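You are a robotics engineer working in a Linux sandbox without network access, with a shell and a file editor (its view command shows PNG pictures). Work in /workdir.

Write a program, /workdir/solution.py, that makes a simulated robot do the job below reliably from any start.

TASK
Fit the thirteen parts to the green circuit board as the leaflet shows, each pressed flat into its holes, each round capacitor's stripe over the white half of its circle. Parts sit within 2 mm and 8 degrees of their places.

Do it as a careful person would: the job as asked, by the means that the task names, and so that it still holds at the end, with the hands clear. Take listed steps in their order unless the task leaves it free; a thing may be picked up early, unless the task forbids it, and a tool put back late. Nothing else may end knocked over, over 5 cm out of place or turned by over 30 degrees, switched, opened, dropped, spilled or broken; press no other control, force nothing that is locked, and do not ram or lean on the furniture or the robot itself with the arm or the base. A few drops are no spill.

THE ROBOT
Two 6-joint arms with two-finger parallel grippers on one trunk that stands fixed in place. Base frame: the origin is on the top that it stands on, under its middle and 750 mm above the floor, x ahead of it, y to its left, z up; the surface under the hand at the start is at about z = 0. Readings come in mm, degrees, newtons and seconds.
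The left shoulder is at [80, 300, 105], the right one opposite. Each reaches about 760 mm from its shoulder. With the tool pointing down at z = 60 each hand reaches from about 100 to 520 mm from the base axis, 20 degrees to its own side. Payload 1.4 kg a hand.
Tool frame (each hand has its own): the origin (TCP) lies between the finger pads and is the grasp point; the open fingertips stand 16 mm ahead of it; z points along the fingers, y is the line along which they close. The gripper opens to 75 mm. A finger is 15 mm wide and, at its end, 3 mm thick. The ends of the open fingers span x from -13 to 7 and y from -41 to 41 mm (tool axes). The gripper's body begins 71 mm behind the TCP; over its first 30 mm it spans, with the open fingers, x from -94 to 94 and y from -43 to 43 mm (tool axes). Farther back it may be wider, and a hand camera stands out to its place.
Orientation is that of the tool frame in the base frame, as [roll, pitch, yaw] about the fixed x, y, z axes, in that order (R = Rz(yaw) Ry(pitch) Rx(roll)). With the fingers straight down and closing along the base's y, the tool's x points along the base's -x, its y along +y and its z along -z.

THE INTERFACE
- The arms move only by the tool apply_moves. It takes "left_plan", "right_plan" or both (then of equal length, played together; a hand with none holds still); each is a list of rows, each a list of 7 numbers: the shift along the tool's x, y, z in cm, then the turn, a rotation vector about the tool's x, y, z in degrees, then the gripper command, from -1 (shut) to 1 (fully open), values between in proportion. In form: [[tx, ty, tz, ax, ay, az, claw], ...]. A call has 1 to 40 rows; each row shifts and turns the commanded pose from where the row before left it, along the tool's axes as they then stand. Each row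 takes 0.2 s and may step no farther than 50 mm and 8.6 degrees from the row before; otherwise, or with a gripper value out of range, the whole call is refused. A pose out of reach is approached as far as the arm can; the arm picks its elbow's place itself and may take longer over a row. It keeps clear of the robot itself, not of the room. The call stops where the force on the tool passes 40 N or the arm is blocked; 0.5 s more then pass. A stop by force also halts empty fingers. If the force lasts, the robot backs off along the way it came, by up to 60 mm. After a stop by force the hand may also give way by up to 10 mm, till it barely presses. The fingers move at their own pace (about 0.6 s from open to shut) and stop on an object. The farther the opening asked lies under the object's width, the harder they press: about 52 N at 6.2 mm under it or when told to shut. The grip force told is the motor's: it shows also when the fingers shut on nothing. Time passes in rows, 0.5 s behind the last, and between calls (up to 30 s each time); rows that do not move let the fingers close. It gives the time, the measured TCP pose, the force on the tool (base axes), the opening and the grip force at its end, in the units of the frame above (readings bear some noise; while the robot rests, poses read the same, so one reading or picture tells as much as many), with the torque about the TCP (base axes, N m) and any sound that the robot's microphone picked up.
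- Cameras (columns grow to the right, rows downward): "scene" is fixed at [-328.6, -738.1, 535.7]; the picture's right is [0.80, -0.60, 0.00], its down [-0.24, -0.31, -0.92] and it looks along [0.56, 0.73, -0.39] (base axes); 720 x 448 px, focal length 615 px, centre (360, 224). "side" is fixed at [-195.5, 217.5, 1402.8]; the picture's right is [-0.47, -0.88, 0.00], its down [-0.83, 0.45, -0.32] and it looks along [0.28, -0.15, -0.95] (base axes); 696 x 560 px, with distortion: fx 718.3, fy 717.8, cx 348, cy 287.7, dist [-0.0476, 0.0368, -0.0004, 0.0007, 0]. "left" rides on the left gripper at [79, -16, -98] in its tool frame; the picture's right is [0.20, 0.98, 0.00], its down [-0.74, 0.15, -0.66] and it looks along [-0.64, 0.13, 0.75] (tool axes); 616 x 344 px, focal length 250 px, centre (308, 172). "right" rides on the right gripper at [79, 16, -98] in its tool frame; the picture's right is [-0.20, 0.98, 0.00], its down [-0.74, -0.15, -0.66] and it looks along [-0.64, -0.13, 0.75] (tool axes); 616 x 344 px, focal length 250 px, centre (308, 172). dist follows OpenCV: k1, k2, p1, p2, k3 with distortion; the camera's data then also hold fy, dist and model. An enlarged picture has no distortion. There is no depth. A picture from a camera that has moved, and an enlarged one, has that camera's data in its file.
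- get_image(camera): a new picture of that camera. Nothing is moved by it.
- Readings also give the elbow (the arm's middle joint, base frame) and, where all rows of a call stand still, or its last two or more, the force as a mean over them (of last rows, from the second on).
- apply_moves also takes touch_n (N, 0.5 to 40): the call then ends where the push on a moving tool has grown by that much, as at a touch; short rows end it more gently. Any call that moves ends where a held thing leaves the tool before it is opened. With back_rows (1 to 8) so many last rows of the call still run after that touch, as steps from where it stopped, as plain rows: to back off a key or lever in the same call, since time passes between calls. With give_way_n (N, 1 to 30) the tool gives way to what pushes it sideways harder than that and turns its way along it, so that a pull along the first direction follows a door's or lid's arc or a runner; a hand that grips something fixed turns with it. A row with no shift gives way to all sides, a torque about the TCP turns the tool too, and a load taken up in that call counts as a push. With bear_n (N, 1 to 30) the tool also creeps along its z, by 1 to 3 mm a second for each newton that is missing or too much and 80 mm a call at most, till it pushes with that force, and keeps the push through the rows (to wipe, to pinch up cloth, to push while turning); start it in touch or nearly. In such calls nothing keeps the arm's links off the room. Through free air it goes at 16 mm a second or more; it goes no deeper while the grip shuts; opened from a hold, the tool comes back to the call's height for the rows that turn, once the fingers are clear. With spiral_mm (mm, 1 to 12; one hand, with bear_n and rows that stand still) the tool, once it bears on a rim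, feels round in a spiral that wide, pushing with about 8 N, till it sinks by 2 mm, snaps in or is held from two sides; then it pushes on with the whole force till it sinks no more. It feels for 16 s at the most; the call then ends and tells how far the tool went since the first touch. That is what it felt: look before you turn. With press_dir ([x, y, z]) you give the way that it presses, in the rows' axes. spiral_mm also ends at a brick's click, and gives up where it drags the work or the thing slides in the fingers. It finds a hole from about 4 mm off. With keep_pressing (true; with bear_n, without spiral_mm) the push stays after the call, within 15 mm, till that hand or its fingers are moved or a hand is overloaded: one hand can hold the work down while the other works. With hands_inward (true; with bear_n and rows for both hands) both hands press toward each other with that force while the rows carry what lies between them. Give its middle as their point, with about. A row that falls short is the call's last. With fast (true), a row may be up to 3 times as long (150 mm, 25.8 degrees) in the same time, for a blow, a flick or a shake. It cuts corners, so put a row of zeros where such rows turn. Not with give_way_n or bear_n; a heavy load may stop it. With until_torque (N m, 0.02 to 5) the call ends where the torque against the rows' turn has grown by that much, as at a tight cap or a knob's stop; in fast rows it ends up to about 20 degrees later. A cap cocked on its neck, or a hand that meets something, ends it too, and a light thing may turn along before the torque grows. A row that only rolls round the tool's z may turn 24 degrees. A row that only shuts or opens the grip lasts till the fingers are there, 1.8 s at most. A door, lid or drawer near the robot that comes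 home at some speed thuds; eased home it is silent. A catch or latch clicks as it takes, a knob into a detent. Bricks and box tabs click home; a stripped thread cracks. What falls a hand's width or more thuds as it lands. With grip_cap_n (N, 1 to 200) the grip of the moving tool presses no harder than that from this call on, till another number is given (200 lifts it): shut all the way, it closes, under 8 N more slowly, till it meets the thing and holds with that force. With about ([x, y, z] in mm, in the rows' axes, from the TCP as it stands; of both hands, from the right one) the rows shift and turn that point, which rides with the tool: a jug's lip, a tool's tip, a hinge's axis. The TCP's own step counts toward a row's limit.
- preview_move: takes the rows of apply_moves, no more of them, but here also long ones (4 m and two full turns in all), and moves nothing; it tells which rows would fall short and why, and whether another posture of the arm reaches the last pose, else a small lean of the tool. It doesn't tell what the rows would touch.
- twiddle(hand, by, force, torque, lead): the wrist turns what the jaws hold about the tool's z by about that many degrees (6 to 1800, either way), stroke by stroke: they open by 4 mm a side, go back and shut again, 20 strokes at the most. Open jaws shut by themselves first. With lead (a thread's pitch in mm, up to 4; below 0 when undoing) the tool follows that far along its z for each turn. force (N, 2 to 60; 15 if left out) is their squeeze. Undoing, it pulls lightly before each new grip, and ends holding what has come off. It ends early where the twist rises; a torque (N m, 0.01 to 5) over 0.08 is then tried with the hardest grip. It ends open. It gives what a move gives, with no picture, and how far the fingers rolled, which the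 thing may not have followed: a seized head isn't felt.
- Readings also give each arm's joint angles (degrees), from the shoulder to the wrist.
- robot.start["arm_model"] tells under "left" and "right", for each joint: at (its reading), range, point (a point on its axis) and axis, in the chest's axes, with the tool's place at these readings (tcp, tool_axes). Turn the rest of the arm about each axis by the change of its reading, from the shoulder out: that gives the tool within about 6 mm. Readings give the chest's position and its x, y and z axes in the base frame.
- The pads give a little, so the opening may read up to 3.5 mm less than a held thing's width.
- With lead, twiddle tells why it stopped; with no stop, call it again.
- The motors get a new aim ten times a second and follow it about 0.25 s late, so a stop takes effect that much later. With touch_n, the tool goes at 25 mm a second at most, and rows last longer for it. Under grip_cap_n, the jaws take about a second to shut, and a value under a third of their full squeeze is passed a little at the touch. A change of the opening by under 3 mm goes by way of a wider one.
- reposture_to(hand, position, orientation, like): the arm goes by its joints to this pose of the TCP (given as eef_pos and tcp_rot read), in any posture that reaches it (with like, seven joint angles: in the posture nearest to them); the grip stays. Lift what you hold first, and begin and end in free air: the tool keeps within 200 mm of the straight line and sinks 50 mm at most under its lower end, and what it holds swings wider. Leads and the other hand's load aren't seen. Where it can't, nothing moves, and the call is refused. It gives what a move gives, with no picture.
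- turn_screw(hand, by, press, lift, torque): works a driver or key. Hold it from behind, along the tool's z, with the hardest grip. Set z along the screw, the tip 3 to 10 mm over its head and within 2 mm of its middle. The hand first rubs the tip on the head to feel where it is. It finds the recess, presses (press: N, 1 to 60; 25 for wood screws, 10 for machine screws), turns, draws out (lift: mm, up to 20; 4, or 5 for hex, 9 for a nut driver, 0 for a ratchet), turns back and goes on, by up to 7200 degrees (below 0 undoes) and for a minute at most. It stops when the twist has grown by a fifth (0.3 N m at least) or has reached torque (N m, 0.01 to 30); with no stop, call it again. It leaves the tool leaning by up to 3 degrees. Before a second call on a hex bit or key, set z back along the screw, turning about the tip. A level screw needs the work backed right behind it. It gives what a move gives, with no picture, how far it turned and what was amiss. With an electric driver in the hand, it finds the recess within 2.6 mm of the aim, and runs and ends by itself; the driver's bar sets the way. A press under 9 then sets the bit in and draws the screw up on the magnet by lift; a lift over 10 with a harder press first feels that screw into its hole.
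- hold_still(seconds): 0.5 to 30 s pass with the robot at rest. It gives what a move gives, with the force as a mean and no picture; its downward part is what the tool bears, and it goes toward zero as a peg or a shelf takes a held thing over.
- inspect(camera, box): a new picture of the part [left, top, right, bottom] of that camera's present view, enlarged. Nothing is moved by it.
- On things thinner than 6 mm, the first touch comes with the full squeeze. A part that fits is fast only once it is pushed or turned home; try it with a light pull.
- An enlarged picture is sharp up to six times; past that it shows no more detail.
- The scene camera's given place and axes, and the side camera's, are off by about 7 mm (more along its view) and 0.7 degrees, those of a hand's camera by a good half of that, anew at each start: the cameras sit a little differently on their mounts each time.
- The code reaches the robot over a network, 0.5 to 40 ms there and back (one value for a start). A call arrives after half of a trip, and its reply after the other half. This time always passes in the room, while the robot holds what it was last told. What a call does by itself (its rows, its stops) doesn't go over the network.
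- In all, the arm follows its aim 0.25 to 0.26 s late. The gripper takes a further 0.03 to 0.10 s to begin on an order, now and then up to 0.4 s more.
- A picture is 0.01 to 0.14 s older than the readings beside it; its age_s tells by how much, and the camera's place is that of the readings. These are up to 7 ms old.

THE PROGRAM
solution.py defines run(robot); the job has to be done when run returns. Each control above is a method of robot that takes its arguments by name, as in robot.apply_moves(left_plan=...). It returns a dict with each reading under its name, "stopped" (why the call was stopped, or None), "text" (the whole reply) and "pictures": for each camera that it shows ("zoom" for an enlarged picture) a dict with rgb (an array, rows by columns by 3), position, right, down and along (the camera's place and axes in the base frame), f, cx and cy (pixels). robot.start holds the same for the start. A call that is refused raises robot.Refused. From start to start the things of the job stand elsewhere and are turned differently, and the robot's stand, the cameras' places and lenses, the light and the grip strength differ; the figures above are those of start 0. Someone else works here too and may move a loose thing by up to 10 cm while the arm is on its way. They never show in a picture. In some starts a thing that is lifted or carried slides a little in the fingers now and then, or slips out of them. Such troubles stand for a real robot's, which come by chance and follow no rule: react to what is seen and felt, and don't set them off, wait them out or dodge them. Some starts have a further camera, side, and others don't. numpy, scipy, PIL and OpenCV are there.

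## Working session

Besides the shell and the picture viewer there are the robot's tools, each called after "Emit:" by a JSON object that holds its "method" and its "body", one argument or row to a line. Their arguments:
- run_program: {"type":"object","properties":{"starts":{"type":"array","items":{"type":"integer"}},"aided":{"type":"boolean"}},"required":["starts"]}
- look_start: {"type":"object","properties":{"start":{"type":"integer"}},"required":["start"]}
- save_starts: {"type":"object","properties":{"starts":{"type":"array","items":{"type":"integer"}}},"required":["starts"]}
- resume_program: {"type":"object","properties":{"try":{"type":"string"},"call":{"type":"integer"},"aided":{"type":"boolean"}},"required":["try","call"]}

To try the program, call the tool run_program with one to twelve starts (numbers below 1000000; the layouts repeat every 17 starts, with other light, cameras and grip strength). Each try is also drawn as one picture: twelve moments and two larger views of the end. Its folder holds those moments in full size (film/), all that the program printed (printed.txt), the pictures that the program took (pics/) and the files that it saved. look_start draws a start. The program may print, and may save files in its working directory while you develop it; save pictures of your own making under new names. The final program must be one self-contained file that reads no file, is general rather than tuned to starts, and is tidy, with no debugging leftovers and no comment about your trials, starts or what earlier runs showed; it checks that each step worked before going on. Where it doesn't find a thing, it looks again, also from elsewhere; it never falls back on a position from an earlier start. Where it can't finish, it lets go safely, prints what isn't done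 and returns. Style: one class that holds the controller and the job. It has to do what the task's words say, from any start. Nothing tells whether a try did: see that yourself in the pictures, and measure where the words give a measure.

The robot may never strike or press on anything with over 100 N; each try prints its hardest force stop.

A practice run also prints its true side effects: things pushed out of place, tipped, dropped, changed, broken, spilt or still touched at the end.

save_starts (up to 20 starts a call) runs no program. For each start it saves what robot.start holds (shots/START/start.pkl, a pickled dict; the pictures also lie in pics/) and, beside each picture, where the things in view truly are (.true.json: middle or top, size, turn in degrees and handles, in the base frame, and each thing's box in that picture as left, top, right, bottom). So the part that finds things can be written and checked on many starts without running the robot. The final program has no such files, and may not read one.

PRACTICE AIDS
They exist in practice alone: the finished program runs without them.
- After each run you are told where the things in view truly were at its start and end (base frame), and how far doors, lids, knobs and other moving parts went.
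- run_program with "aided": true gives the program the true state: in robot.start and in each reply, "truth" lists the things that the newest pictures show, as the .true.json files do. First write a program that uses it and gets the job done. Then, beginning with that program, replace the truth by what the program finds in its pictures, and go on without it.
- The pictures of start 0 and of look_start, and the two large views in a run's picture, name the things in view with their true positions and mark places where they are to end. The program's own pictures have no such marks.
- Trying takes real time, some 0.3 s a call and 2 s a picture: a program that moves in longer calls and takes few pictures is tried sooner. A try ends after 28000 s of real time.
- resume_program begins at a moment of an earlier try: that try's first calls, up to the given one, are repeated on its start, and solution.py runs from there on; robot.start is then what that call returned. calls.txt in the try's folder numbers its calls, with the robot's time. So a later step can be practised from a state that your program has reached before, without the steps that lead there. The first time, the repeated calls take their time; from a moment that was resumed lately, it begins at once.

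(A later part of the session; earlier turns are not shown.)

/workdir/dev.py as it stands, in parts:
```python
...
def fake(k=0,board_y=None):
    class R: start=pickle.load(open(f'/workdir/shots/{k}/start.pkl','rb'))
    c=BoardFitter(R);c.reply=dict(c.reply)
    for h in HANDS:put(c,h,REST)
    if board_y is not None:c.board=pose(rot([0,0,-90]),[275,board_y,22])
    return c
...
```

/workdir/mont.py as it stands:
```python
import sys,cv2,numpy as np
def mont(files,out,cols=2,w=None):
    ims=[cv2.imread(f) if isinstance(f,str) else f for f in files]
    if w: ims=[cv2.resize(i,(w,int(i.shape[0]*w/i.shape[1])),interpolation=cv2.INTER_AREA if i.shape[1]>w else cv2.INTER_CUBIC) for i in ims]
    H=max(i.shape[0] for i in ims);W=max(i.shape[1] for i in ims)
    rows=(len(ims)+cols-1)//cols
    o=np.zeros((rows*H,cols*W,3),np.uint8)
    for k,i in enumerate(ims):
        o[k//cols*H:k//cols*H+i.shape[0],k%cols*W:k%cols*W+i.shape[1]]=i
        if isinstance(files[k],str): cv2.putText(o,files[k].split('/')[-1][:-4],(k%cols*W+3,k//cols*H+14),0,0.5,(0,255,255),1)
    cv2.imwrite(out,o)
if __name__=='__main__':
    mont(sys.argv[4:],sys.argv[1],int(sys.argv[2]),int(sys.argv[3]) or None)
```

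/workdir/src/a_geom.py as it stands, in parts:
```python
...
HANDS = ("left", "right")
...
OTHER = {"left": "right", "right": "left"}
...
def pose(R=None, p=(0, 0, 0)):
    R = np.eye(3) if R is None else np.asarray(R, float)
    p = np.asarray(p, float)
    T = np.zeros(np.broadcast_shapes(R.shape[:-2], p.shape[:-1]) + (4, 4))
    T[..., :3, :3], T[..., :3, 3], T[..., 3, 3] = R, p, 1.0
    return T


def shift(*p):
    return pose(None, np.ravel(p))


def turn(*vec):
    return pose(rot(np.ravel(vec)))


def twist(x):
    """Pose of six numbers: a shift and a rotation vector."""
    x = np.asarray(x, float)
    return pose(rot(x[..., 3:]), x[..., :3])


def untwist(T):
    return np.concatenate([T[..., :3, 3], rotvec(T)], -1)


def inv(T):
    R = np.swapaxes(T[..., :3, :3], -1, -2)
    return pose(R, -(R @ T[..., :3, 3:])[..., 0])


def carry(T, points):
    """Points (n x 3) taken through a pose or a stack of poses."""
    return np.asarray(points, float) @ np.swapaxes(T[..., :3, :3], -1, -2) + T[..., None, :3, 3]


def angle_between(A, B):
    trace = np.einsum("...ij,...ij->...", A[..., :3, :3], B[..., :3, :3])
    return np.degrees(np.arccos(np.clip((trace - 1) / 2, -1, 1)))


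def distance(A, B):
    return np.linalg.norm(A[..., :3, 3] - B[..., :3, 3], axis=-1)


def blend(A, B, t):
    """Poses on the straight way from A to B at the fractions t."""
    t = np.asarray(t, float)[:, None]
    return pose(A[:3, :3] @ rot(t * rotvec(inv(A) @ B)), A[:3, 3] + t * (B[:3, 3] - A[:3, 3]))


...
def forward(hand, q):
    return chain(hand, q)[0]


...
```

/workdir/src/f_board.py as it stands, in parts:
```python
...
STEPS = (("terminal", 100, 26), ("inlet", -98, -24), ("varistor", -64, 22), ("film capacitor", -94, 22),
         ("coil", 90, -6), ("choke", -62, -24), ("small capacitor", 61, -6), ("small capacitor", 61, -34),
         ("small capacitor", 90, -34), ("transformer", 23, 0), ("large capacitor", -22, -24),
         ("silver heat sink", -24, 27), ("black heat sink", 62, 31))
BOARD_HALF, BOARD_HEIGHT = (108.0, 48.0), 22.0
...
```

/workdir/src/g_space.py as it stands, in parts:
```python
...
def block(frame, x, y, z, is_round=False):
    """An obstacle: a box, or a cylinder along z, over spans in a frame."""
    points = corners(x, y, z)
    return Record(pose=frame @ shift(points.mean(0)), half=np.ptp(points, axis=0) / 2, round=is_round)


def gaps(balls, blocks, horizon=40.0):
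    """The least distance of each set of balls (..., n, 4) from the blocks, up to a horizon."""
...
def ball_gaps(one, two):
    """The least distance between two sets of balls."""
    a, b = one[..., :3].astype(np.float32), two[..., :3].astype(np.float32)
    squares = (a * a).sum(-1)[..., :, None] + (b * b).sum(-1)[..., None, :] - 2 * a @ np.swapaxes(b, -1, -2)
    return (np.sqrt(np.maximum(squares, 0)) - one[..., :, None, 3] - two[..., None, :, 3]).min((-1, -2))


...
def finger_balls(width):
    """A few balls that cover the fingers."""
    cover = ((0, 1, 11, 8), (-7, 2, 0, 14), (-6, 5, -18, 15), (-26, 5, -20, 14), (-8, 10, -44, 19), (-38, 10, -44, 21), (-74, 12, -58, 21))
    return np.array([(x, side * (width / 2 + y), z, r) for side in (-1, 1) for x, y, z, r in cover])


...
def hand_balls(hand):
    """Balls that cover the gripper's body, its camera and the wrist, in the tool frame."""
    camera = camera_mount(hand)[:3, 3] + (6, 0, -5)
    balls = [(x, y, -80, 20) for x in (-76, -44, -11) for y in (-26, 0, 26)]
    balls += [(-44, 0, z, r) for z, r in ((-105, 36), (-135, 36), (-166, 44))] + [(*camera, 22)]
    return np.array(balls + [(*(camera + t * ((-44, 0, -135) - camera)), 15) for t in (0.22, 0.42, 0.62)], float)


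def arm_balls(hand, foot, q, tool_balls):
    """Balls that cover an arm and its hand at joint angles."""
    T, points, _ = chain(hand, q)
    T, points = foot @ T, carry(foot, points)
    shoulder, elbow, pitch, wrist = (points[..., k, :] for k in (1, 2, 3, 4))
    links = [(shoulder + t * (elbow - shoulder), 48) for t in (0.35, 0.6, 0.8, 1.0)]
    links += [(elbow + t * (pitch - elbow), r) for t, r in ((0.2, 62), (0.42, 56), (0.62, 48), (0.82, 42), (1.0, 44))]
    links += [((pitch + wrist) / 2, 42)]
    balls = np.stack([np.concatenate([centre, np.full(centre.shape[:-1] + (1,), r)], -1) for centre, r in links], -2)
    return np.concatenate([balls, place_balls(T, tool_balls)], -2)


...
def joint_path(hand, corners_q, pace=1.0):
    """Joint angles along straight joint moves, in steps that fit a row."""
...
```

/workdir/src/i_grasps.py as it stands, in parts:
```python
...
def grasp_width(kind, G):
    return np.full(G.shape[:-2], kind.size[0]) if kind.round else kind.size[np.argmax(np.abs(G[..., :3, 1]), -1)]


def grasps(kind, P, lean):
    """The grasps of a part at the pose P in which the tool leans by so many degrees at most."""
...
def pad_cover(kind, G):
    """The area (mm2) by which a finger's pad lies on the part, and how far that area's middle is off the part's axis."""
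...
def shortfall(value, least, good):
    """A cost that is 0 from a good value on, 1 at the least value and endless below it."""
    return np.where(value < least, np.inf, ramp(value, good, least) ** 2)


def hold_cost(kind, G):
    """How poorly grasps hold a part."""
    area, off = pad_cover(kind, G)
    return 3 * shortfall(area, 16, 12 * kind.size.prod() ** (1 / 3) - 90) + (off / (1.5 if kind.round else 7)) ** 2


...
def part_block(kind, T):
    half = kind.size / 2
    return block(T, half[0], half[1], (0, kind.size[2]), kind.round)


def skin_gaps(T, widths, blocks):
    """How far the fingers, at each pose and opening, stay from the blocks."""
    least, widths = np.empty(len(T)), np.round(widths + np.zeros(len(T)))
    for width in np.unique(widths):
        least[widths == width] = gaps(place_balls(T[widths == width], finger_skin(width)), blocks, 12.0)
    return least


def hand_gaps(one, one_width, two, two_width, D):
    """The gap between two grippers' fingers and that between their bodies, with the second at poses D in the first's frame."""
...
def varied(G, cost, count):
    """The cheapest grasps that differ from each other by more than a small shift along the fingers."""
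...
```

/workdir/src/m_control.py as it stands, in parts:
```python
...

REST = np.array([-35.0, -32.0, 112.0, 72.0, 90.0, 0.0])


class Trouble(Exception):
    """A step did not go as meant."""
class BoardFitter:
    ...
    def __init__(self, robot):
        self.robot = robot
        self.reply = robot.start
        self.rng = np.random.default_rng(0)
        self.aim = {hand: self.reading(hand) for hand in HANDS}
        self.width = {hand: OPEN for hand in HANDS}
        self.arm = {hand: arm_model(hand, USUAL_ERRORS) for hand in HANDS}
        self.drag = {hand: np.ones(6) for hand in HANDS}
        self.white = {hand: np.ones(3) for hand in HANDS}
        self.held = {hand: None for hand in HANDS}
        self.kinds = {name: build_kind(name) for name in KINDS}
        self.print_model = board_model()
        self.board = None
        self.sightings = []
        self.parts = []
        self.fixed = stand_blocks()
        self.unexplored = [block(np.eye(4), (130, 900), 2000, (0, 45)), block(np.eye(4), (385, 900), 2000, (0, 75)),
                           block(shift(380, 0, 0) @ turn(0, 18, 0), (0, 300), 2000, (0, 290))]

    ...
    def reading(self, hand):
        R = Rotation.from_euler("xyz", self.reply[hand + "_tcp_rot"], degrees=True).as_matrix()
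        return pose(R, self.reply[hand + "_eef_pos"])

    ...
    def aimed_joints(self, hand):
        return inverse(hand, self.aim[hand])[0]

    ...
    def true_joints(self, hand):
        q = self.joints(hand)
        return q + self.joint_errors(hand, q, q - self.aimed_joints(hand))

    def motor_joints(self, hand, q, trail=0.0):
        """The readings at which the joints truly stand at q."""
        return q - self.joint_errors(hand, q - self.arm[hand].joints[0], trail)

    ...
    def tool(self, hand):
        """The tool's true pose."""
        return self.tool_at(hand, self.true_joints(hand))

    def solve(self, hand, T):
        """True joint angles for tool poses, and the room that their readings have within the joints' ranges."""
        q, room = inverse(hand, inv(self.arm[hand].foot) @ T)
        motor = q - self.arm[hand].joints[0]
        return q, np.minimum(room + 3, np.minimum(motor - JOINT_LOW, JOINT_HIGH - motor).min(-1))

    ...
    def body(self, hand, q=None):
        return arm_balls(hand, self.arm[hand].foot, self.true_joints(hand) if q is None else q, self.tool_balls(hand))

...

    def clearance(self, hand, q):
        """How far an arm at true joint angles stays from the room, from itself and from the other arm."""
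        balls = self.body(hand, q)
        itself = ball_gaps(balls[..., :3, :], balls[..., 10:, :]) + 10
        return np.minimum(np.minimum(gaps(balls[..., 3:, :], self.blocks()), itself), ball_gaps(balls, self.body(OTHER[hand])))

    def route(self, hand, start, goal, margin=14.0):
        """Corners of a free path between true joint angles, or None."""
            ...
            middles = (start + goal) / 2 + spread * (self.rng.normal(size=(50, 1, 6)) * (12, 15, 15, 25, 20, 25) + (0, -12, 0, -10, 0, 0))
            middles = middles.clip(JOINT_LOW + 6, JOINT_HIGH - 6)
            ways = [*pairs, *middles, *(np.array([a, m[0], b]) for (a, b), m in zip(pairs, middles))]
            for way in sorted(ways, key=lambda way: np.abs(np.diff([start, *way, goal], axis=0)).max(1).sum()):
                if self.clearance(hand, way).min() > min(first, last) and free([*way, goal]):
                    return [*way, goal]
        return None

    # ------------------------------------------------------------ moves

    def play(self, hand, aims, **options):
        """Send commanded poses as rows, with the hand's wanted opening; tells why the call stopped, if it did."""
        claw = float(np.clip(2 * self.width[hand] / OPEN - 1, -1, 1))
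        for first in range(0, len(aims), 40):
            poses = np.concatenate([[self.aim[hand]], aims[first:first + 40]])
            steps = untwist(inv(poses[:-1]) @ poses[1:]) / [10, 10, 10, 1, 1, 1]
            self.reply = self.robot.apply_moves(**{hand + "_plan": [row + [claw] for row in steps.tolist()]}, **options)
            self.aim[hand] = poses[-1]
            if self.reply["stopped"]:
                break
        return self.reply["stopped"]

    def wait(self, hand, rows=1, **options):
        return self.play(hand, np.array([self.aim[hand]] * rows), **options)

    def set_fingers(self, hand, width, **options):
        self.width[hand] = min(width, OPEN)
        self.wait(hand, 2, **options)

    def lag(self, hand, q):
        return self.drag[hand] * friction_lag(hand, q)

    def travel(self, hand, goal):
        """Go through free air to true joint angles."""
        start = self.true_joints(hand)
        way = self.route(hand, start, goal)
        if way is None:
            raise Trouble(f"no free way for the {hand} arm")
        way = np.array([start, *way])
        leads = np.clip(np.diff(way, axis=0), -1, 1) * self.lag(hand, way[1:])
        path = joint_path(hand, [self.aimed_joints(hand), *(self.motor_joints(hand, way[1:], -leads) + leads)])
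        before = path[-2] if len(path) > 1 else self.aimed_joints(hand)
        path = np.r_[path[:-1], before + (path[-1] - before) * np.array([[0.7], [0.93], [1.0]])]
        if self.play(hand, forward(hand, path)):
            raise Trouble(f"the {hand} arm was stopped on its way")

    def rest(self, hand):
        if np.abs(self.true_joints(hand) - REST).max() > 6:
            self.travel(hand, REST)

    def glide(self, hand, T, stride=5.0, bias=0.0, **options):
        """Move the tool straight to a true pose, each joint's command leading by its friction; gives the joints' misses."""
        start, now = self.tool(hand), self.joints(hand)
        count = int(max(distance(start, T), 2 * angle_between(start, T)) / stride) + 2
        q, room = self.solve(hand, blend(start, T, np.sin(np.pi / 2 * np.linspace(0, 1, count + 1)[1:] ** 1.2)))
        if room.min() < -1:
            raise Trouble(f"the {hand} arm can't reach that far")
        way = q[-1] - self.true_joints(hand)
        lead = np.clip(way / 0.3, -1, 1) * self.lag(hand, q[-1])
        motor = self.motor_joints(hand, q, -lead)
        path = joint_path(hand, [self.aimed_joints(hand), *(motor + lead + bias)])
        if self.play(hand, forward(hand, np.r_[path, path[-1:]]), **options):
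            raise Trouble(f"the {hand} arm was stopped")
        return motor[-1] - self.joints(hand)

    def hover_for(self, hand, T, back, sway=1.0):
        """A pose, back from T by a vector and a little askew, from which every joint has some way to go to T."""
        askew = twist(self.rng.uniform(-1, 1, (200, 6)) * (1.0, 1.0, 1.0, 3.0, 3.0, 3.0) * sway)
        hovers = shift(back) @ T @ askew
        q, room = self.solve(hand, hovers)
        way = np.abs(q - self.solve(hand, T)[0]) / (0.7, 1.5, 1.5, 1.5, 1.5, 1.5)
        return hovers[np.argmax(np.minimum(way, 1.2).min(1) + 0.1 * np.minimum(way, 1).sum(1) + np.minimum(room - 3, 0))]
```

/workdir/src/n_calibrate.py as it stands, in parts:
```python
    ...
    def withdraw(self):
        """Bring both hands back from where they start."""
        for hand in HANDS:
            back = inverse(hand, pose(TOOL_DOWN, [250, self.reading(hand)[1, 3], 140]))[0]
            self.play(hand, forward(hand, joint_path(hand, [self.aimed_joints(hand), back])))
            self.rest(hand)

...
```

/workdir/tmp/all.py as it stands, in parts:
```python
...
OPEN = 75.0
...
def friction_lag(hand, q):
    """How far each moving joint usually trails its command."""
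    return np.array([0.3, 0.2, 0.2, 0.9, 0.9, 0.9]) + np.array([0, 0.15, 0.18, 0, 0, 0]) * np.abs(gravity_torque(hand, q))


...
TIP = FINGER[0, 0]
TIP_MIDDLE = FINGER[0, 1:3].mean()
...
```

```bash
cd /workdir && python3 - <<'E'
def sub(f,a,b):
    s=open(f).read();assert s.count(a)==1,(f,a,s.count(a));open(f,'w').write(s.replace(a,b))
f='src/m_control.py'
s=open(f).read()
s=s[:s.index("    # ------------------------------------------------------------ moves")]
s+='''    # ------------------------------------------------------------ moves

    def follow(self, hand, commands):
        """Lead the joints' commands through these values, with the hand's wanted opening or its grip."""
        aims = forward(hand, joint_path(hand, [self.aimed_joints(hand), *commands]))
        claw = -1.0 if self.held[hand] else float(np.clip(2 * self.width[hand] / OPEN - 1, -1, 1))
        for first in range(0, len(aims), 40):
            poses = np.concatenate([[self.aim[hand]], aims[first:first + 40]])
            steps = untwist(inv(poses[:-1]) @ poses[1:]) / [10, 10, 10, 1, 1, 1]
            self.reply = self.robot.apply_moves(**{hand + "_plan": [row + [claw] for row in steps.tolist()]})
            self.aim[hand] = poses[-1]
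            if self.reply["stopped"]:
                reason = self.reply["stopped"]
                self.resume(hand)
                raise Trouble(f"the {hand} arm was stopped ({reason})")

    def resume(self, hand):
        """A stop leaves the commanded pose unknown: set it anew, to where the tool is."""
        self.aim[hand] = self.reading(hand)
        try:
            self.reply = self.robot.reposture_to(hand=hand, position=list(self.reply[hand + "_eef_pos"]),
                                                 orientation=list(self.reply[hand + "_tcp_rot"]))
        except self.robot.Refused:
            pass

    def set_fingers(self, hand, width):
        self.width[hand] = min(width, OPEN)
        self.follow(hand, [self.aimed_joints(hand)] * 2)

    def travel(self, hand, goal):
        """Go through free air to true joint angles."""
        start = self.true_joints(hand)
        way = self.route(hand, start, goal)
        if way is None:
            raise Trouble(f"no free way for the {hand} arm")
        way = np.array([start, *way])
        leads = np.clip(np.diff(way, axis=0), -1, 1) * friction_lag(hand, way[1:])
        path = joint_path(hand, [self.aimed_joints(hand), *(self.motor_joints(hand, way[1:], -leads) + leads)])
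        before = path[-2] if len(path) > 1 else self.aimed_joints(hand)
        self.follow(hand, np.r_[path[:-1], before + (path[-1] - before) * np.array([[0.7], [0.93], [1.0]])])

    def rest(self, hand):
        if np.abs(self.true_joints(hand) - REST).max() > 6:
            self.travel(hand, REST)

    def straight(self, hand, T, stride):
        """Commands that take the tool straight to a true pose, each joint's leading by its friction."""
        start = self.tool(hand)
        count = int(max(distance(start, T), 2 * angle_between(start, T)) / stride) + 2
        q, room = self.solve(hand, blend(start, T, np.sin(np.pi / 2 * np.linspace(0, 1, count + 1)[1:] ** 1.2)))
        if room.min() < -2:
            raise Trouble(f"the {hand} arm can't reach that far")
        lead = np.clip((q[-1] - self.true_joints(hand)) / 0.3, -1, 1) * friction_lag(hand, q[-1])
        return self.motor_joints(hand, np.r_[q, q[-1:]], -lead) + lead

    def glide(self, hand, T, stride=10.0, bias=0.0):
        self.follow(hand, self.straight(hand, T, stride) + bias)

    def hover_for(self, hand, T, back):
        """A pose, back from T by a vector and a little askew, from which every joint has some way to go to T."""
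        hovers = shift(back) @ T @ twist(self.rng.uniform(-1, 1, (200, 6)) * (1.0, 1.0, 1.0, 3.0, 3.0, 3.0))
        q, room = self.solve(hand, hovers)
        way = np.abs(q - self.solve(hand, T)[0]) / (0.7, 1.5, 1.5, 1.5, 1.5, 1.5)
        return hovers[np.argmax(np.minimum(way, 1.2).min(1) + 0.1 * np.minimum(way, 1).sum(1) + np.minimum(room - 3, 0))]

    def joint_miss(self, hand, T):
        return np.clip(self.solve(hand, T)[0] - self.true_joints(hand), -1.2, 1.2)

    def dock(self, hand, hover, T, tolerance, bias=0.0):
        """Come from a hover to a pose, anew until the fingertips lie within a tolerance along the tool's axes."""
        for attempt in range(5):
            if attempt:
                bias = np.clip(bias + 0.7 * self.joint_miss(hand, T), -1.5, 1.5)
                self.glide(hand, hover)
            self.glide(hand, T, 6.0, bias)
            miss = carry(inv(T) @ self.tool(hand), [[0, 0, TIP]])[0] - (0, 0, TIP)
            if (np.abs(miss) < np.multiply(tolerance, 1 + 0.3 * attempt)).all():
                return
        raise Trouble(f"the {hand} fingers did not get to their place")
'''
open(f,'w').write(s)
sub(f,"        self.drag = {hand: np.ones(6) for hand in HANDS}\n","")
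sub(f,"        self.parts = []\n","        self.parts = []\n        self.stances = {}\n")
sub('src/n_calibrate.py',"            self.play(hand, forward(hand, joint_path(hand, [self.aimed_joints(hand), back])))\n","            self.follow(hand, [back])\n")
E
cat > src/p_plan.py <<'E'

    # ------------------------------------------------------------ choosing grasps

    def pose_cost(self, hand, part, T, widths):
        """How awkward tool poses are for a hand that comes down to them with these openings."""
        q, room = self.solve(hand, T)
        cost = 2 * shortfall(np.minimum(room, self.solve(hand, shift(0, 0, 35) @ T)[1]), 3, 14) + 5 * (1 + T[:, 2, 2])
        k = np.flatnonzero(np.isfinite(cost))
        if len(k):
            spot = T[k, :3, 3].mean(0)
            blocks = [b for b in self.blocks(part) if gaps(np.r_[spot, 0.0][None], [b], 150.0) < 150]
            cost[k] += 0.5 * shortfall(skin_gaps(T[k], widths[k], blocks), 0.3, 1.2)
            k = np.flatnonzero(np.isfinite(cost))
            cost[k] += 3 * shortfall(skin_gaps(shift(0, 0, 4) @ T[k], widths[k], blocks), 0.8, 4.5)
            k = np.flatnonzero(np.isfinite(cost))
        if len(k):
            balls = arm_balls(hand, self.arm[hand].foot, q[k], hand_balls(hand))
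            cost[k] += 2 * shortfall(self.room_around(balls, self.blocks(part), self.body(OTHER[hand], REST)), 4, 20)
        return cost

    def pick_grasps(self, hand, part, P):
        """The grasps by which a hand can take a part that lies at P, their costs and their openings."""
        G = grasps(part.kind, P, 45)
        G = G[(carry(P @ G, [[TIP_MIDDLE, 0, TIP]])[:, 0, 2] > 0) & (self.solve(hand, P @ G)[1] > 3)]
        cost = hold_cost(part.kind, G)
        G, cost = G[np.isfinite(cost)], cost[np.isfinite(cost)]
        widths = grasp_width(part.kind, G)
        wide, narrow = (self.pose_cost(hand, part, P @ G, widths + extra) + extra_cost for extra, extra_cost in ((14, 0), (7, 1)))
        return Record(poses=G, cost=cost + np.minimum(wide, narrow), openings=widths + np.where(wide <= narrow, 14, 7))

    def slot_costs(self, hand, part, G):
        """For each way round that a part may sit in its place, how awkward grasps are there."""
        costs = []
        for way in part.kind.symmetries:
            T = self.board @ part.slot @ way @ G
            lean = 4 * shortfall(-T[:, 2, 2], np.cos(np.radians(36)), np.cos(np.radians(12)))
            costs.append(lean + self.pose_cost(hand, part, T, grasp_width(part.kind, G) + 5))
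        return np.array(costs)

    def slot_grasps(self, hand, part):
        """A choice of the grasps with which a hand can fit a part, and their costs."""
        G = grasps(part.kind, np.eye(4), 31)
        G = G[(np.abs(G[:, 2, 1]) < 0.01) & (carry(G, [[TIP_MIDDLE, 0, TIP]])[:, 0, 2] > 3)]
        cost = 1.5 * hold_cost(part.kind, G)
        G, cost = G[np.isfinite(cost)], cost[np.isfinite(cost)]
        cost += self.slot_costs(hand, part, G).min(0)
        k = np.argsort(cost)[:min(400, np.isfinite(cost).sum())]
        return G[k], cost[k]

    def pair_cost(self, giver, kind, given, taken):
        """How tight it is for the other hand to take a part by these grasps while the giver holds it by one."""
        D, cost = inv(given) @ taken, np.zeros(len(taken))
        own, widths = grasp_width(kind, given), grasp_width(kind, taken)
        for width in np.unique(widths):
            k, least = np.flatnonzero(widths == width), np.full(len(taken), np.inf)
            for open_own, open_other, back in ((0, 0, 0), (0, 12, 0), (12, 0, 0), (0, 12, 14), (12, 0, 14)):
                if len(k):
                    fingers, bodies = hand_gaps(giver, own + open_own, OTHER[giver], width + open_other, D[k] @ shift(0, 0, -back))
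                    least[k] = np.minimum(least[k], np.minimum(fingers, bodies / 4))
                    k = k[least[k] > 0.8]
            cost[widths == width] = 5 * shortfall(least[widths == width], 0.8, 4.0)
        return cost

    def meeting(self, giver, D):
        """The giver's joint angles at which the other hand best reaches the pose D in the giver's tool frame, or None."""
        taker, blocks = OTHER[giver], self.fixed + self.unexplored + [block(np.eye(4), 2000, 2000, (0, 40))]

        def stance(hand, q):
            return arm_balls(hand, self.arm[hand].foot, q, np.r_[finger_balls(40), hand_balls(hand)])

        if giver not in self.stances:
            T = pose(Rotation.random(60000, random_state=0).as_matrix(), self.rng.uniform((170, -190, 80), (330, 190, 260), (60000, 3)))
            q, room = self.solve(giver, T)
            T, q = T[room > 8], q[room > 8]
            free = self.room_around(stance(giver, q), blocks, self.body(taker, REST)) > 22
            self.stances[giver] = T[free], q[free]
        T, q = self.stances[giver]
        other, room = self.solve(taker, T @ D)
        T, q, other, room = T[room > 8], q[room > 8], other[room > 8], room[room > 8]
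        if not len(T):
            return None
        room = np.minimum(room, self.solve(taker, T @ D @ shift(0, 0, -50))[1])
        one, two = stance(giver, q), stance(taker, other)
        apart = np.minimum(self.room_around(two, blocks, one[:, :LINKS]), ball_gaps(one, two[:, :LINKS]))
        over_board = (np.abs(carry(inv(self.board), T[:, :3, 3])[:, :2]) < np.add(BOARD_HALF, 25)).all(1)
        cost = shortfall(room, 6, 22) + shortfall(apart, 18, 40) + T[:, 2, 3] / 150 + 0.3 * over_board
        return q[np.argmin(cost)] if np.isfinite(cost.min()) else None

    def plan_handover(self, giver, part, given, given_cost):
        """The best pair of one of the giver's grasps and a grasp with which the other hand can fit the part, or None."""
        taken, taken_cost = self.slot_grasps(OTHER[giver], part)
        if not (len(taken) and len(given)):
            return None
        costs = np.array([self.pair_cost(giver, part.kind, G, taken) for G in given]) + taken_cost + given_cost[:, None]
        for _ in range(12):
            a, b = np.unravel_index(np.argmin(costs), costs.shape)
            if not np.isfinite(costs[a, b]):
                break
            joints = self.meeting(giver, inv(given[a]) @ taken[b])
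            if joints is not None:
                return Record(cost=costs[a, b] + 2, given=a, taken=taken[b], joints=joints)
            costs[np.ix_(angle_between(given, given[a]) < 5, angle_between(taken, taken[b]) < 5)] = np.inf
        return None

    def plan_pick(self, part, P):
        """The best way to take a part that lies at P: to fit it at once, to hand it over, or only to move it."""
        options = {hand: self.pick_grasps(hand, part, P) for hand in HANDS}
        options = {hand: option for hand, option in options.items() if np.isfinite(option.cost).any()}
        plans = []

        def offer(hand, k, cost):
            plans.append(Record(cost=cost, hand=hand, grasp=options[hand].poses[k], opening=options[hand].openings[k]))

        for hand, option in options.items():
            k = np.argsort(option.cost)[:1500]
            direct = option.cost[k] + self.slot_costs(hand, part, option.poses[k]).min(0)
            offer(hand, k[np.argmin(direct)], direct.min())
            offer(hand, k[0], option.cost[k[0]] + DETOUR)
        for hand, option in options.items():
            if min(plan.cost for plan in plans) > option.cost.min() + 3:
                k = varied(option.poses, option.cost, 70)
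                handover = self.plan_handover(hand, part, option.poses[k], option.cost[k])
                if handover:
                    offer(hand, k[handover.given], handover.cost)
        return min(plans, key=lambda plan: plan.cost, default=None)
E
python3 - <<'E'
def sub(f,a,b):
    s=open(f).read();assert s.count(a)==1,(f,a,s.count(a));open(f,'w').write(s.replace(a,b))
f='/workdir/src/m_control.py'
sub(f,'''    def clearance(self, hand, q):
        """How far an arm at true joint angles stays from the room, from itself and from the other arm."""
        balls = self.body(hand, q)
        itself = ball_gaps(balls[..., :3, :], balls[..., 10:, :]) + 10
        return np.minimum(np.minimum(gaps(balls[..., 3:, :], self.blocks()), itself), ball_gaps(balls, self.body(OTHER[hand])))
''','''    @staticmethod
    def room_around(balls, blocks, other):
        """How far an arm's balls stay from blocks, from the arm itself and from other balls."""
        itself = ball_gaps(balls[..., :3, :], balls[..., LINKS:, :]) + 10
        return np.minimum(np.minimum(gaps(balls[..., 3:, :], blocks), itself), ball_gaps(balls, other))

    def clearance(self, hand, q):
        return self.room_around(self.body(hand, q), self.blocks(), self.body(OTHER[hand]))
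''')
sub(f,"72.0, 90.0, 0.0])\n","72.0, 90.0, 0.0])\nDETOUR = 14.0\n")
sub('/workdir/src/g_space.py','''def arm_balls(hand, foot, q, tool_balls):
    """Balls that cover an arm and its hand at joint angles."""''','''LINKS = 10


def arm_balls(hand, foot, q, tool_balls):
    """Balls that cover an arm, first its links and then its hand, at joint angles."""''')
E
cat > t_plan.py <<'E'
from dev import *
import json
TN={'black mains inlet':'inlet','yellow film capacitor':'film capacitor','blue varistor':'varistor','mains choke':'choke','large black capacitor':'large capacitor','yellow transformer':'transformer','green terminal block':'terminal','copper rod coil':'coil','small green capacitor':'small capacitor','silver heat sink':'silver heat sink','black heat sink':'black heat sink'}
c=fake(0,-70)
c.unexplored=[block(shift(385,0,0)@turn(0,18,0),(0,300),2000,(0,290))]
c.fixed+=[block(c.board,123,64,(-22,0)),block(c.board,(-330,-155),(-90,102),(-22,-8)),block(c.board,(155,330),(-90,102),(-22,-8))]
for i,(name,u,v) in enumerate(STEPS):
    kind=c.kinds[name];part=Record(kind=kind,slot=shift(u,v,0),block=None)
    for r,rest in enumerate(kind.rests):
        if kind.round and r>2 or (r and np.abs(np.abs(kind.rests[:r,2,:3])-np.abs(rest[2,:3])).sum(1).min()<.01 and abs(rest[2,2])<.5):continue
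        P=shift(150,-40,0)@turn(0,0,30)@rest;t=time.time();pl=c.plan_pick(part,P);t=time.time()-t
        if pl is None:print(name,rest[2,:3],'NONE');continue
        d=c.slot_costs(pl.hand,part,pl.grasp[None]).min();h=c.plan_handover(pl.hand,part,pl.grasp[None],np.zeros(1))
        s='%-16s up %s %.1fs cost %.1f %s area %.0f tip %s lean %.0f direct %.1f'%(name,rest[2,:3],t,pl.cost,pl.hand[0],pad_cover(kind,pl.grasp[None])[0][0],carry(pl.grasp,[[TIP_MIDDLE,0,TIP]])[0].round(0),np.degrees(np.arccos(-(P@pl.grasp)[2,2])),d)
        if h and not d<4:
            D=inv(pl.grasp)@h.taken;s+=' | B %.1f area %.0f tip %s tilt %.0f gap %s par %.1f z %.0f'%(h.cost,pad_cover(kind,h.taken[None])[0][0],carry(h.taken,[[TIP_MIDDLE,0,TIP]])[0].round(0),np.degrees(np.arccos(-h.taken[2,2])),np.ravel(hand_gaps(pl.hand,grasp_width(kind,pl.grasp),OTHER[pl.hand],grasp_width(kind,h.taken),D[None])).round(1),abs(D[1,1]),forward(pl.hand,h.joints)[2,3])
        print(s,flush=True)
    part.block=part_block(kind,c.board@part.slot);c.parts.append(part)
E
export OMP_NUM_THREADS=1; timeout 560 python3 t_plan.py
```

```text
terminal         up [1. 0. 0.] 4.7s cost 3.4 l area 50 tip [-6.  0. -0.] lean 0 direct inf | B 2.4 area 72 tip [0. 2. 8.] tilt 10 gap [ 3.6 49.1] par 0.0 z 101
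terminal         up [0. 1. 0.] 3.9s cost 4.2 r area 56 tip [-0. -5. -0.] lean 0 direct inf | B 3.7 area 58 tip [-0.  5. 11.] tilt 20 gap [ 3.4 54.1] par 1.0 z 184
terminal         up [ 0.  0. -1.] 5.0s cost 3.6 l area 39 tip [-4.  0.  5.] lean 10 direct inf | B 2.2 area 72 tip [0. 2. 8.] tilt 10 gap [ 4.  88.1] par 0.0 z 194
terminal         up [-0.51  0.    0.86] 0.1s cost 1.5 l area 80 tip [-5.  0.  3.] lean 10 direct 1.3
terminal         up [0. 0. 1.] 0.2s cost 0.0 r area 174 tip [-0. -2.  2.] lean 0 direct 0.0
inlet            up [1. 0. 0.] 4.1s cost 2.4 l area 105 tip [-5.  0.  4.] lean 0 direct inf | B 2.2 area 124 tip [-0. -2.  5.] tilt 10 gap [ 3.5 44.8] par 0.0 z 101
inlet            up [0.34 0.   0.94] 0.2s cost 0.6 l area 137 tip [-7.  0.  4.] lean 10 direct 0.5
inlet            up [0. 1. 0.] 7.0s cost 3.9 r area 88 tip [-0. -8. -0.] lean 0 direct inf | B 3.4 area 72 tip [2. 0. 8.] tilt 10 gap [ 3.5 46.7] par 0.0 z 112
inlet            up [ 0.  0. -1.] 6.3s cost 2.4 l area 112 tip [-0.  1.  9.] lean 20 direct inf | B 2.0 area 151 tip [ 2. -0.  4.] tilt 0 gap [ 3.8 75.9] par 0.0 z 156
inlet            up [0. 0. 1.] 0.2s cost 0.0 l area 174 tip [-2.  0.  2.] lean 0 direct 0.0
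varistor         up [1. 0. 0.] 2.9s cost 2.6 l area 57 tip [-3.  0.  4.] lean 0 direct inf | B 2.2 area 74 tip [ 0.  1. 13.] tilt 10 gap [ 4.3 51.5] par 0.0 z 101
varistor         up [0. 1. 0.] 3.5s cost 2.6 l area 94 tip [ 0. -4.  1.] lean 20 direct inf | B 2.1 area 81 tip [-0. -1. 13.] tilt 10 gap [ 4.  18.5] par 1.0 z 109
varistor         up [ 0.  0. -1.] 5.1s cost 2.0 l area 106 tip [ 0. -2.  8.] lean 0 direct inf | B 2.0 area 82 tip [-0. -2. 13.] tilt 0 gap [ 4.5 82.5] par 1.0 z 182
varistor         up [0. 0. 1.] 0.2s cost 0.0 r area 122 tip [-2.  0.  4.] lean 0 direct 0.0
film capacitor   up [1. 0. 0.] 4.4s cost 2.2 l area 105 tip [-4.  0. 10.] lean 0 direct inf | B 2.1 area 149 tip [-0.  2.  8.] tilt 10 gap [ 3.7 44.3] par 0.0 z 104
film capacitor   up [0. 1. 0.] 3.6s cost 3.2 l area 133 tip [ 0. -9. -2.] lean 20 direct inf | B 2.3 area 98 tip [-0. -2. 11.] tilt 10 gap [ 3.7 18. ] par 1.0 z 109
film capacitor   up [ 0.  0. -1.] 6.7s cost 2.1 l area 118 tip [-0.  0. 13.] lean 0 direct inf | B 2.1 area 117 tip [-0.  0. 10.] tilt 10 gap [ 4.5 81.4] par 0.0 z 194
film capacitor   up [0. 0. 1.] 0.2s cost 0.0 l area 150 tip [-2.  0.  3.] lean 0 direct 0.0Traceback (most recent call last):
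  File "/workdir/t_plan.py", line 16, in <module>
    D=inv(pl.grasp)@h.taken;s+=' | B %.1f area %.0f tip %s tilt %.0f gap %s par %.1f z %.0f'%(h.cost,pad_cover(kind,h.taken[None])[0][0],carry(h.taken,[[TIP_MIDDLE,0,TIP]])[0].round(0),np.degrees(np.arccos(-h.taken[2,2])),np.ravel(hand_gaps(pl.hand,grasp_width(kind,pl.grasp),OTHER[pl.hand],grasp_width(kind,h.taken),D[None])).round(1),abs(D[1,1]),forward(pl.hand,h.joints)[2,3])
                                                                                                                                                                                                                                       ~~~~~~~~~^^^^^^^^^^^^^^^^^^^^^^^^^^^^^^^^^^^^^^^^^^^^^^^^^^^^^^^^^^^^^^^^^^^^^^^^^^^^^^^^^^^^^
  File "/workdir/tmp/all.py", line 1123, in hand_gaps
    pack, skin = finger_screen(round(width)), finger_skin(round(other))
                               ~~~~~^^^^^^^
TypeError: type numpy.ndarray doesn't define __round__ method
```

```bash
cd /workdir && ls -la . src && wc -l src/*.py && cat build.py
```

```text
.:
total 296
drwxr-xr-x  9 agent agent  4096 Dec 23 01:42 .
drwxr-xr-x 22 root  root   4096 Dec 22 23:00 ..
drwxr-xr-x  2 agent agent  4096 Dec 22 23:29 __pycache__
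-rw-r--r--  1 agent agent  1810 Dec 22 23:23 ba0.py
-rw-r--r--  1 agent agent  5388 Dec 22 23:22 brd0.py
-rw-r--r--  1 agent agent   247 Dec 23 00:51 build.py
-rw-r--r--  1 agent agent  1930 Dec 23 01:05 dev.py
-rw-r--r--  1 agent agent  1722 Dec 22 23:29 devcal.py
-rw-r--r--  1 agent agent  5511 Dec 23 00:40 dims.py
-rw-r--r--  1 agent agent   797 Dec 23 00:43 fing.py
-rw-r--r--  1 agent agent  1051 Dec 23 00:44 fing2.py
-rw-r--r--  1 agent agent   801 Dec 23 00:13 fr.py
-rw-r--r--  1 agent agent  1100 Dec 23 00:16 ho.py
-rw-r--r--  1 agent agent  1325 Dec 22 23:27 hyst.py
-rw-r--r--  1 agent agent  1504 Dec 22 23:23 kfit.py
-rw-r--r--  1 agent agent  1819 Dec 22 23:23 kfit2.py
-rw-r--r--  1 agent agent  1915 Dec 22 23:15 kin.py
-rw-r--r--  1 agent agent   769 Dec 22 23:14 mont.py
-rw-r--r--  1 agent agent  2048 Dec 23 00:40 optdim.py
drwxr-xr-x  2 agent agent  4096 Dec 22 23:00 pics
-rw-r--r--  1 agent agent  1711 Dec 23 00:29 por.py
-rw-r--r--  1 agent agent  1342 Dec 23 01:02 prep8.py
-rw-r--r--  1 agent agent  3936 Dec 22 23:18 rig.py
drwxr-xr-x 28 agent agent  4096 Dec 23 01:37 runs
drwxr-xr-x 17 agent agent  4096 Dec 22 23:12 shots
-rw-r--r--  1 agent agent 72581 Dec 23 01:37 solution.py
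drwxr-xr-x  2 agent agent  4096 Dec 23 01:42 src
drwxr-xr-x  3 agent agent  4096 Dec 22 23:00 start0
-rw-r--r--  1 agent agent   770 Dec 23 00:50 t_board.py
-rw-r--r--  1 agent agent  1019 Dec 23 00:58 t_cal.py
-rw-r--r--  1 agent agent  4045 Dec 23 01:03 t_cal10.py
-rw-r--r--  1 agent agent   819 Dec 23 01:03 t_cal11.py
-rw-r--r--  1 agent agent  2589 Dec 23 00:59 t_cal2.py
-rw-r--r--  1 agent agent  4375 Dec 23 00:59 t_cal3.py
-rw-r--r--  1 agent agent   775 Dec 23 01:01 t_cal4.py
-rw-r--r--  1 agent agent   838 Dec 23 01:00 t_cal5.py
-rw-r--r--  1 agent agent   754 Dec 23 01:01 t_cal6.py
-rw-r--r--  1 agent agent   673 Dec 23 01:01 t_cal7.py
-rw-r--r--  1 agent agent   868 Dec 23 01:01 t_cal8.py
-rw-r--r--  1 agent agent  1816 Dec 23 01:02 t_cal9.py
-rw-r--r--  1 agent agent  1428 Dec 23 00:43 t_fit.py
-rw-r--r--  1 agent agent   553 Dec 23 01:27 t_ins1.py
-rw-r--r--  1 agent agent   402 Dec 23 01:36 t_ins2.py
-rw-r--r--  1 agent agent  1959 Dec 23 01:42 t_plan.py
-rw-r--r--  1 agent agent   449 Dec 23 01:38 t_st.py
drwxr-xr-x  2 agent agent  4096 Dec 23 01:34 tmp
-rw-r--r--  1 agent agent  1818 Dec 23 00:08 views.py
-rw-r--r--  1 agent agent   737 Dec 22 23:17 vis0.py
-rw-r--r--  1 agent agent  2580 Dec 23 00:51 x_cal.py
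-rw-r--r--  1 agent agent  7771 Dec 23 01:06 x_ins.py
-rw-r--r--  1 agent agent   642 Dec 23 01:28 x_stair.py
-rw-r--r--  1 agent agent   948 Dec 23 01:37 x_stiff.py

src:
total 112
drwxr-xr-x 2 agent agent  4096 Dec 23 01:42 .
drwxr-xr-x 9 agent agent  4096 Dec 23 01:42 ..
-rw-r--r-- 1 agent agent  6974 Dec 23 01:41 a_geom.py
-rw-r--r-- 1 agent agent  5152 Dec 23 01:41 b_shapes.py
-rw-r--r-- 1 agent agent  8488 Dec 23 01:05 c_parts.py
-rw-r--r-- 1 agent agent  7323 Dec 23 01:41 d_fit.py
-rw-r--r-- 1 agent agent 11013 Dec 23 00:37 e_search.py
-rw-r--r-- 1 agent agent  5501 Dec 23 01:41 f_board.py
-rw-r--r-- 1 agent agent  4799 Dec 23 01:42 g_space.py
-rw-r--r-- 1 agent agent  3891 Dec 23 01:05 h_errors.py
-rw-r--r-- 1 agent agent  4980 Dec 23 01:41 i_grasps.py
-rw-r--r-- 1 agent agent 13264 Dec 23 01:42 m_control.py
-rw-r--r-- 1 agent agent  2803 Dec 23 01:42 n_calibrate.py
-rw-r--r-- 1 agent agent  7407 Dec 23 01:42 p_plan.py
  185 src/a_geom.py
  102 src/b_shapes.py
  138 src/c_parts.py
  140 src/d_fit.py
  210 src/e_search.py
  108 src/f_board.py
   98 src/g_space.py
   67 src/h_errors.py
  101 src/i_grasps.py
  256 src/m_control.py
   57 src/n_calibrate.py
  125 src/p_plan.py
 1587 total
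import glob,sys
s=''.join(open(f).read() for f in sorted(glob.glob('/workdir/src/[a-z]_*.py')))
for f in sys.argv[1:]: s+='\n\n'+open(f).read()
open('/workdir/solution.py','w').write(s);compile(s,'solution.py','exec');print(s.count('\n'),'lines')
```

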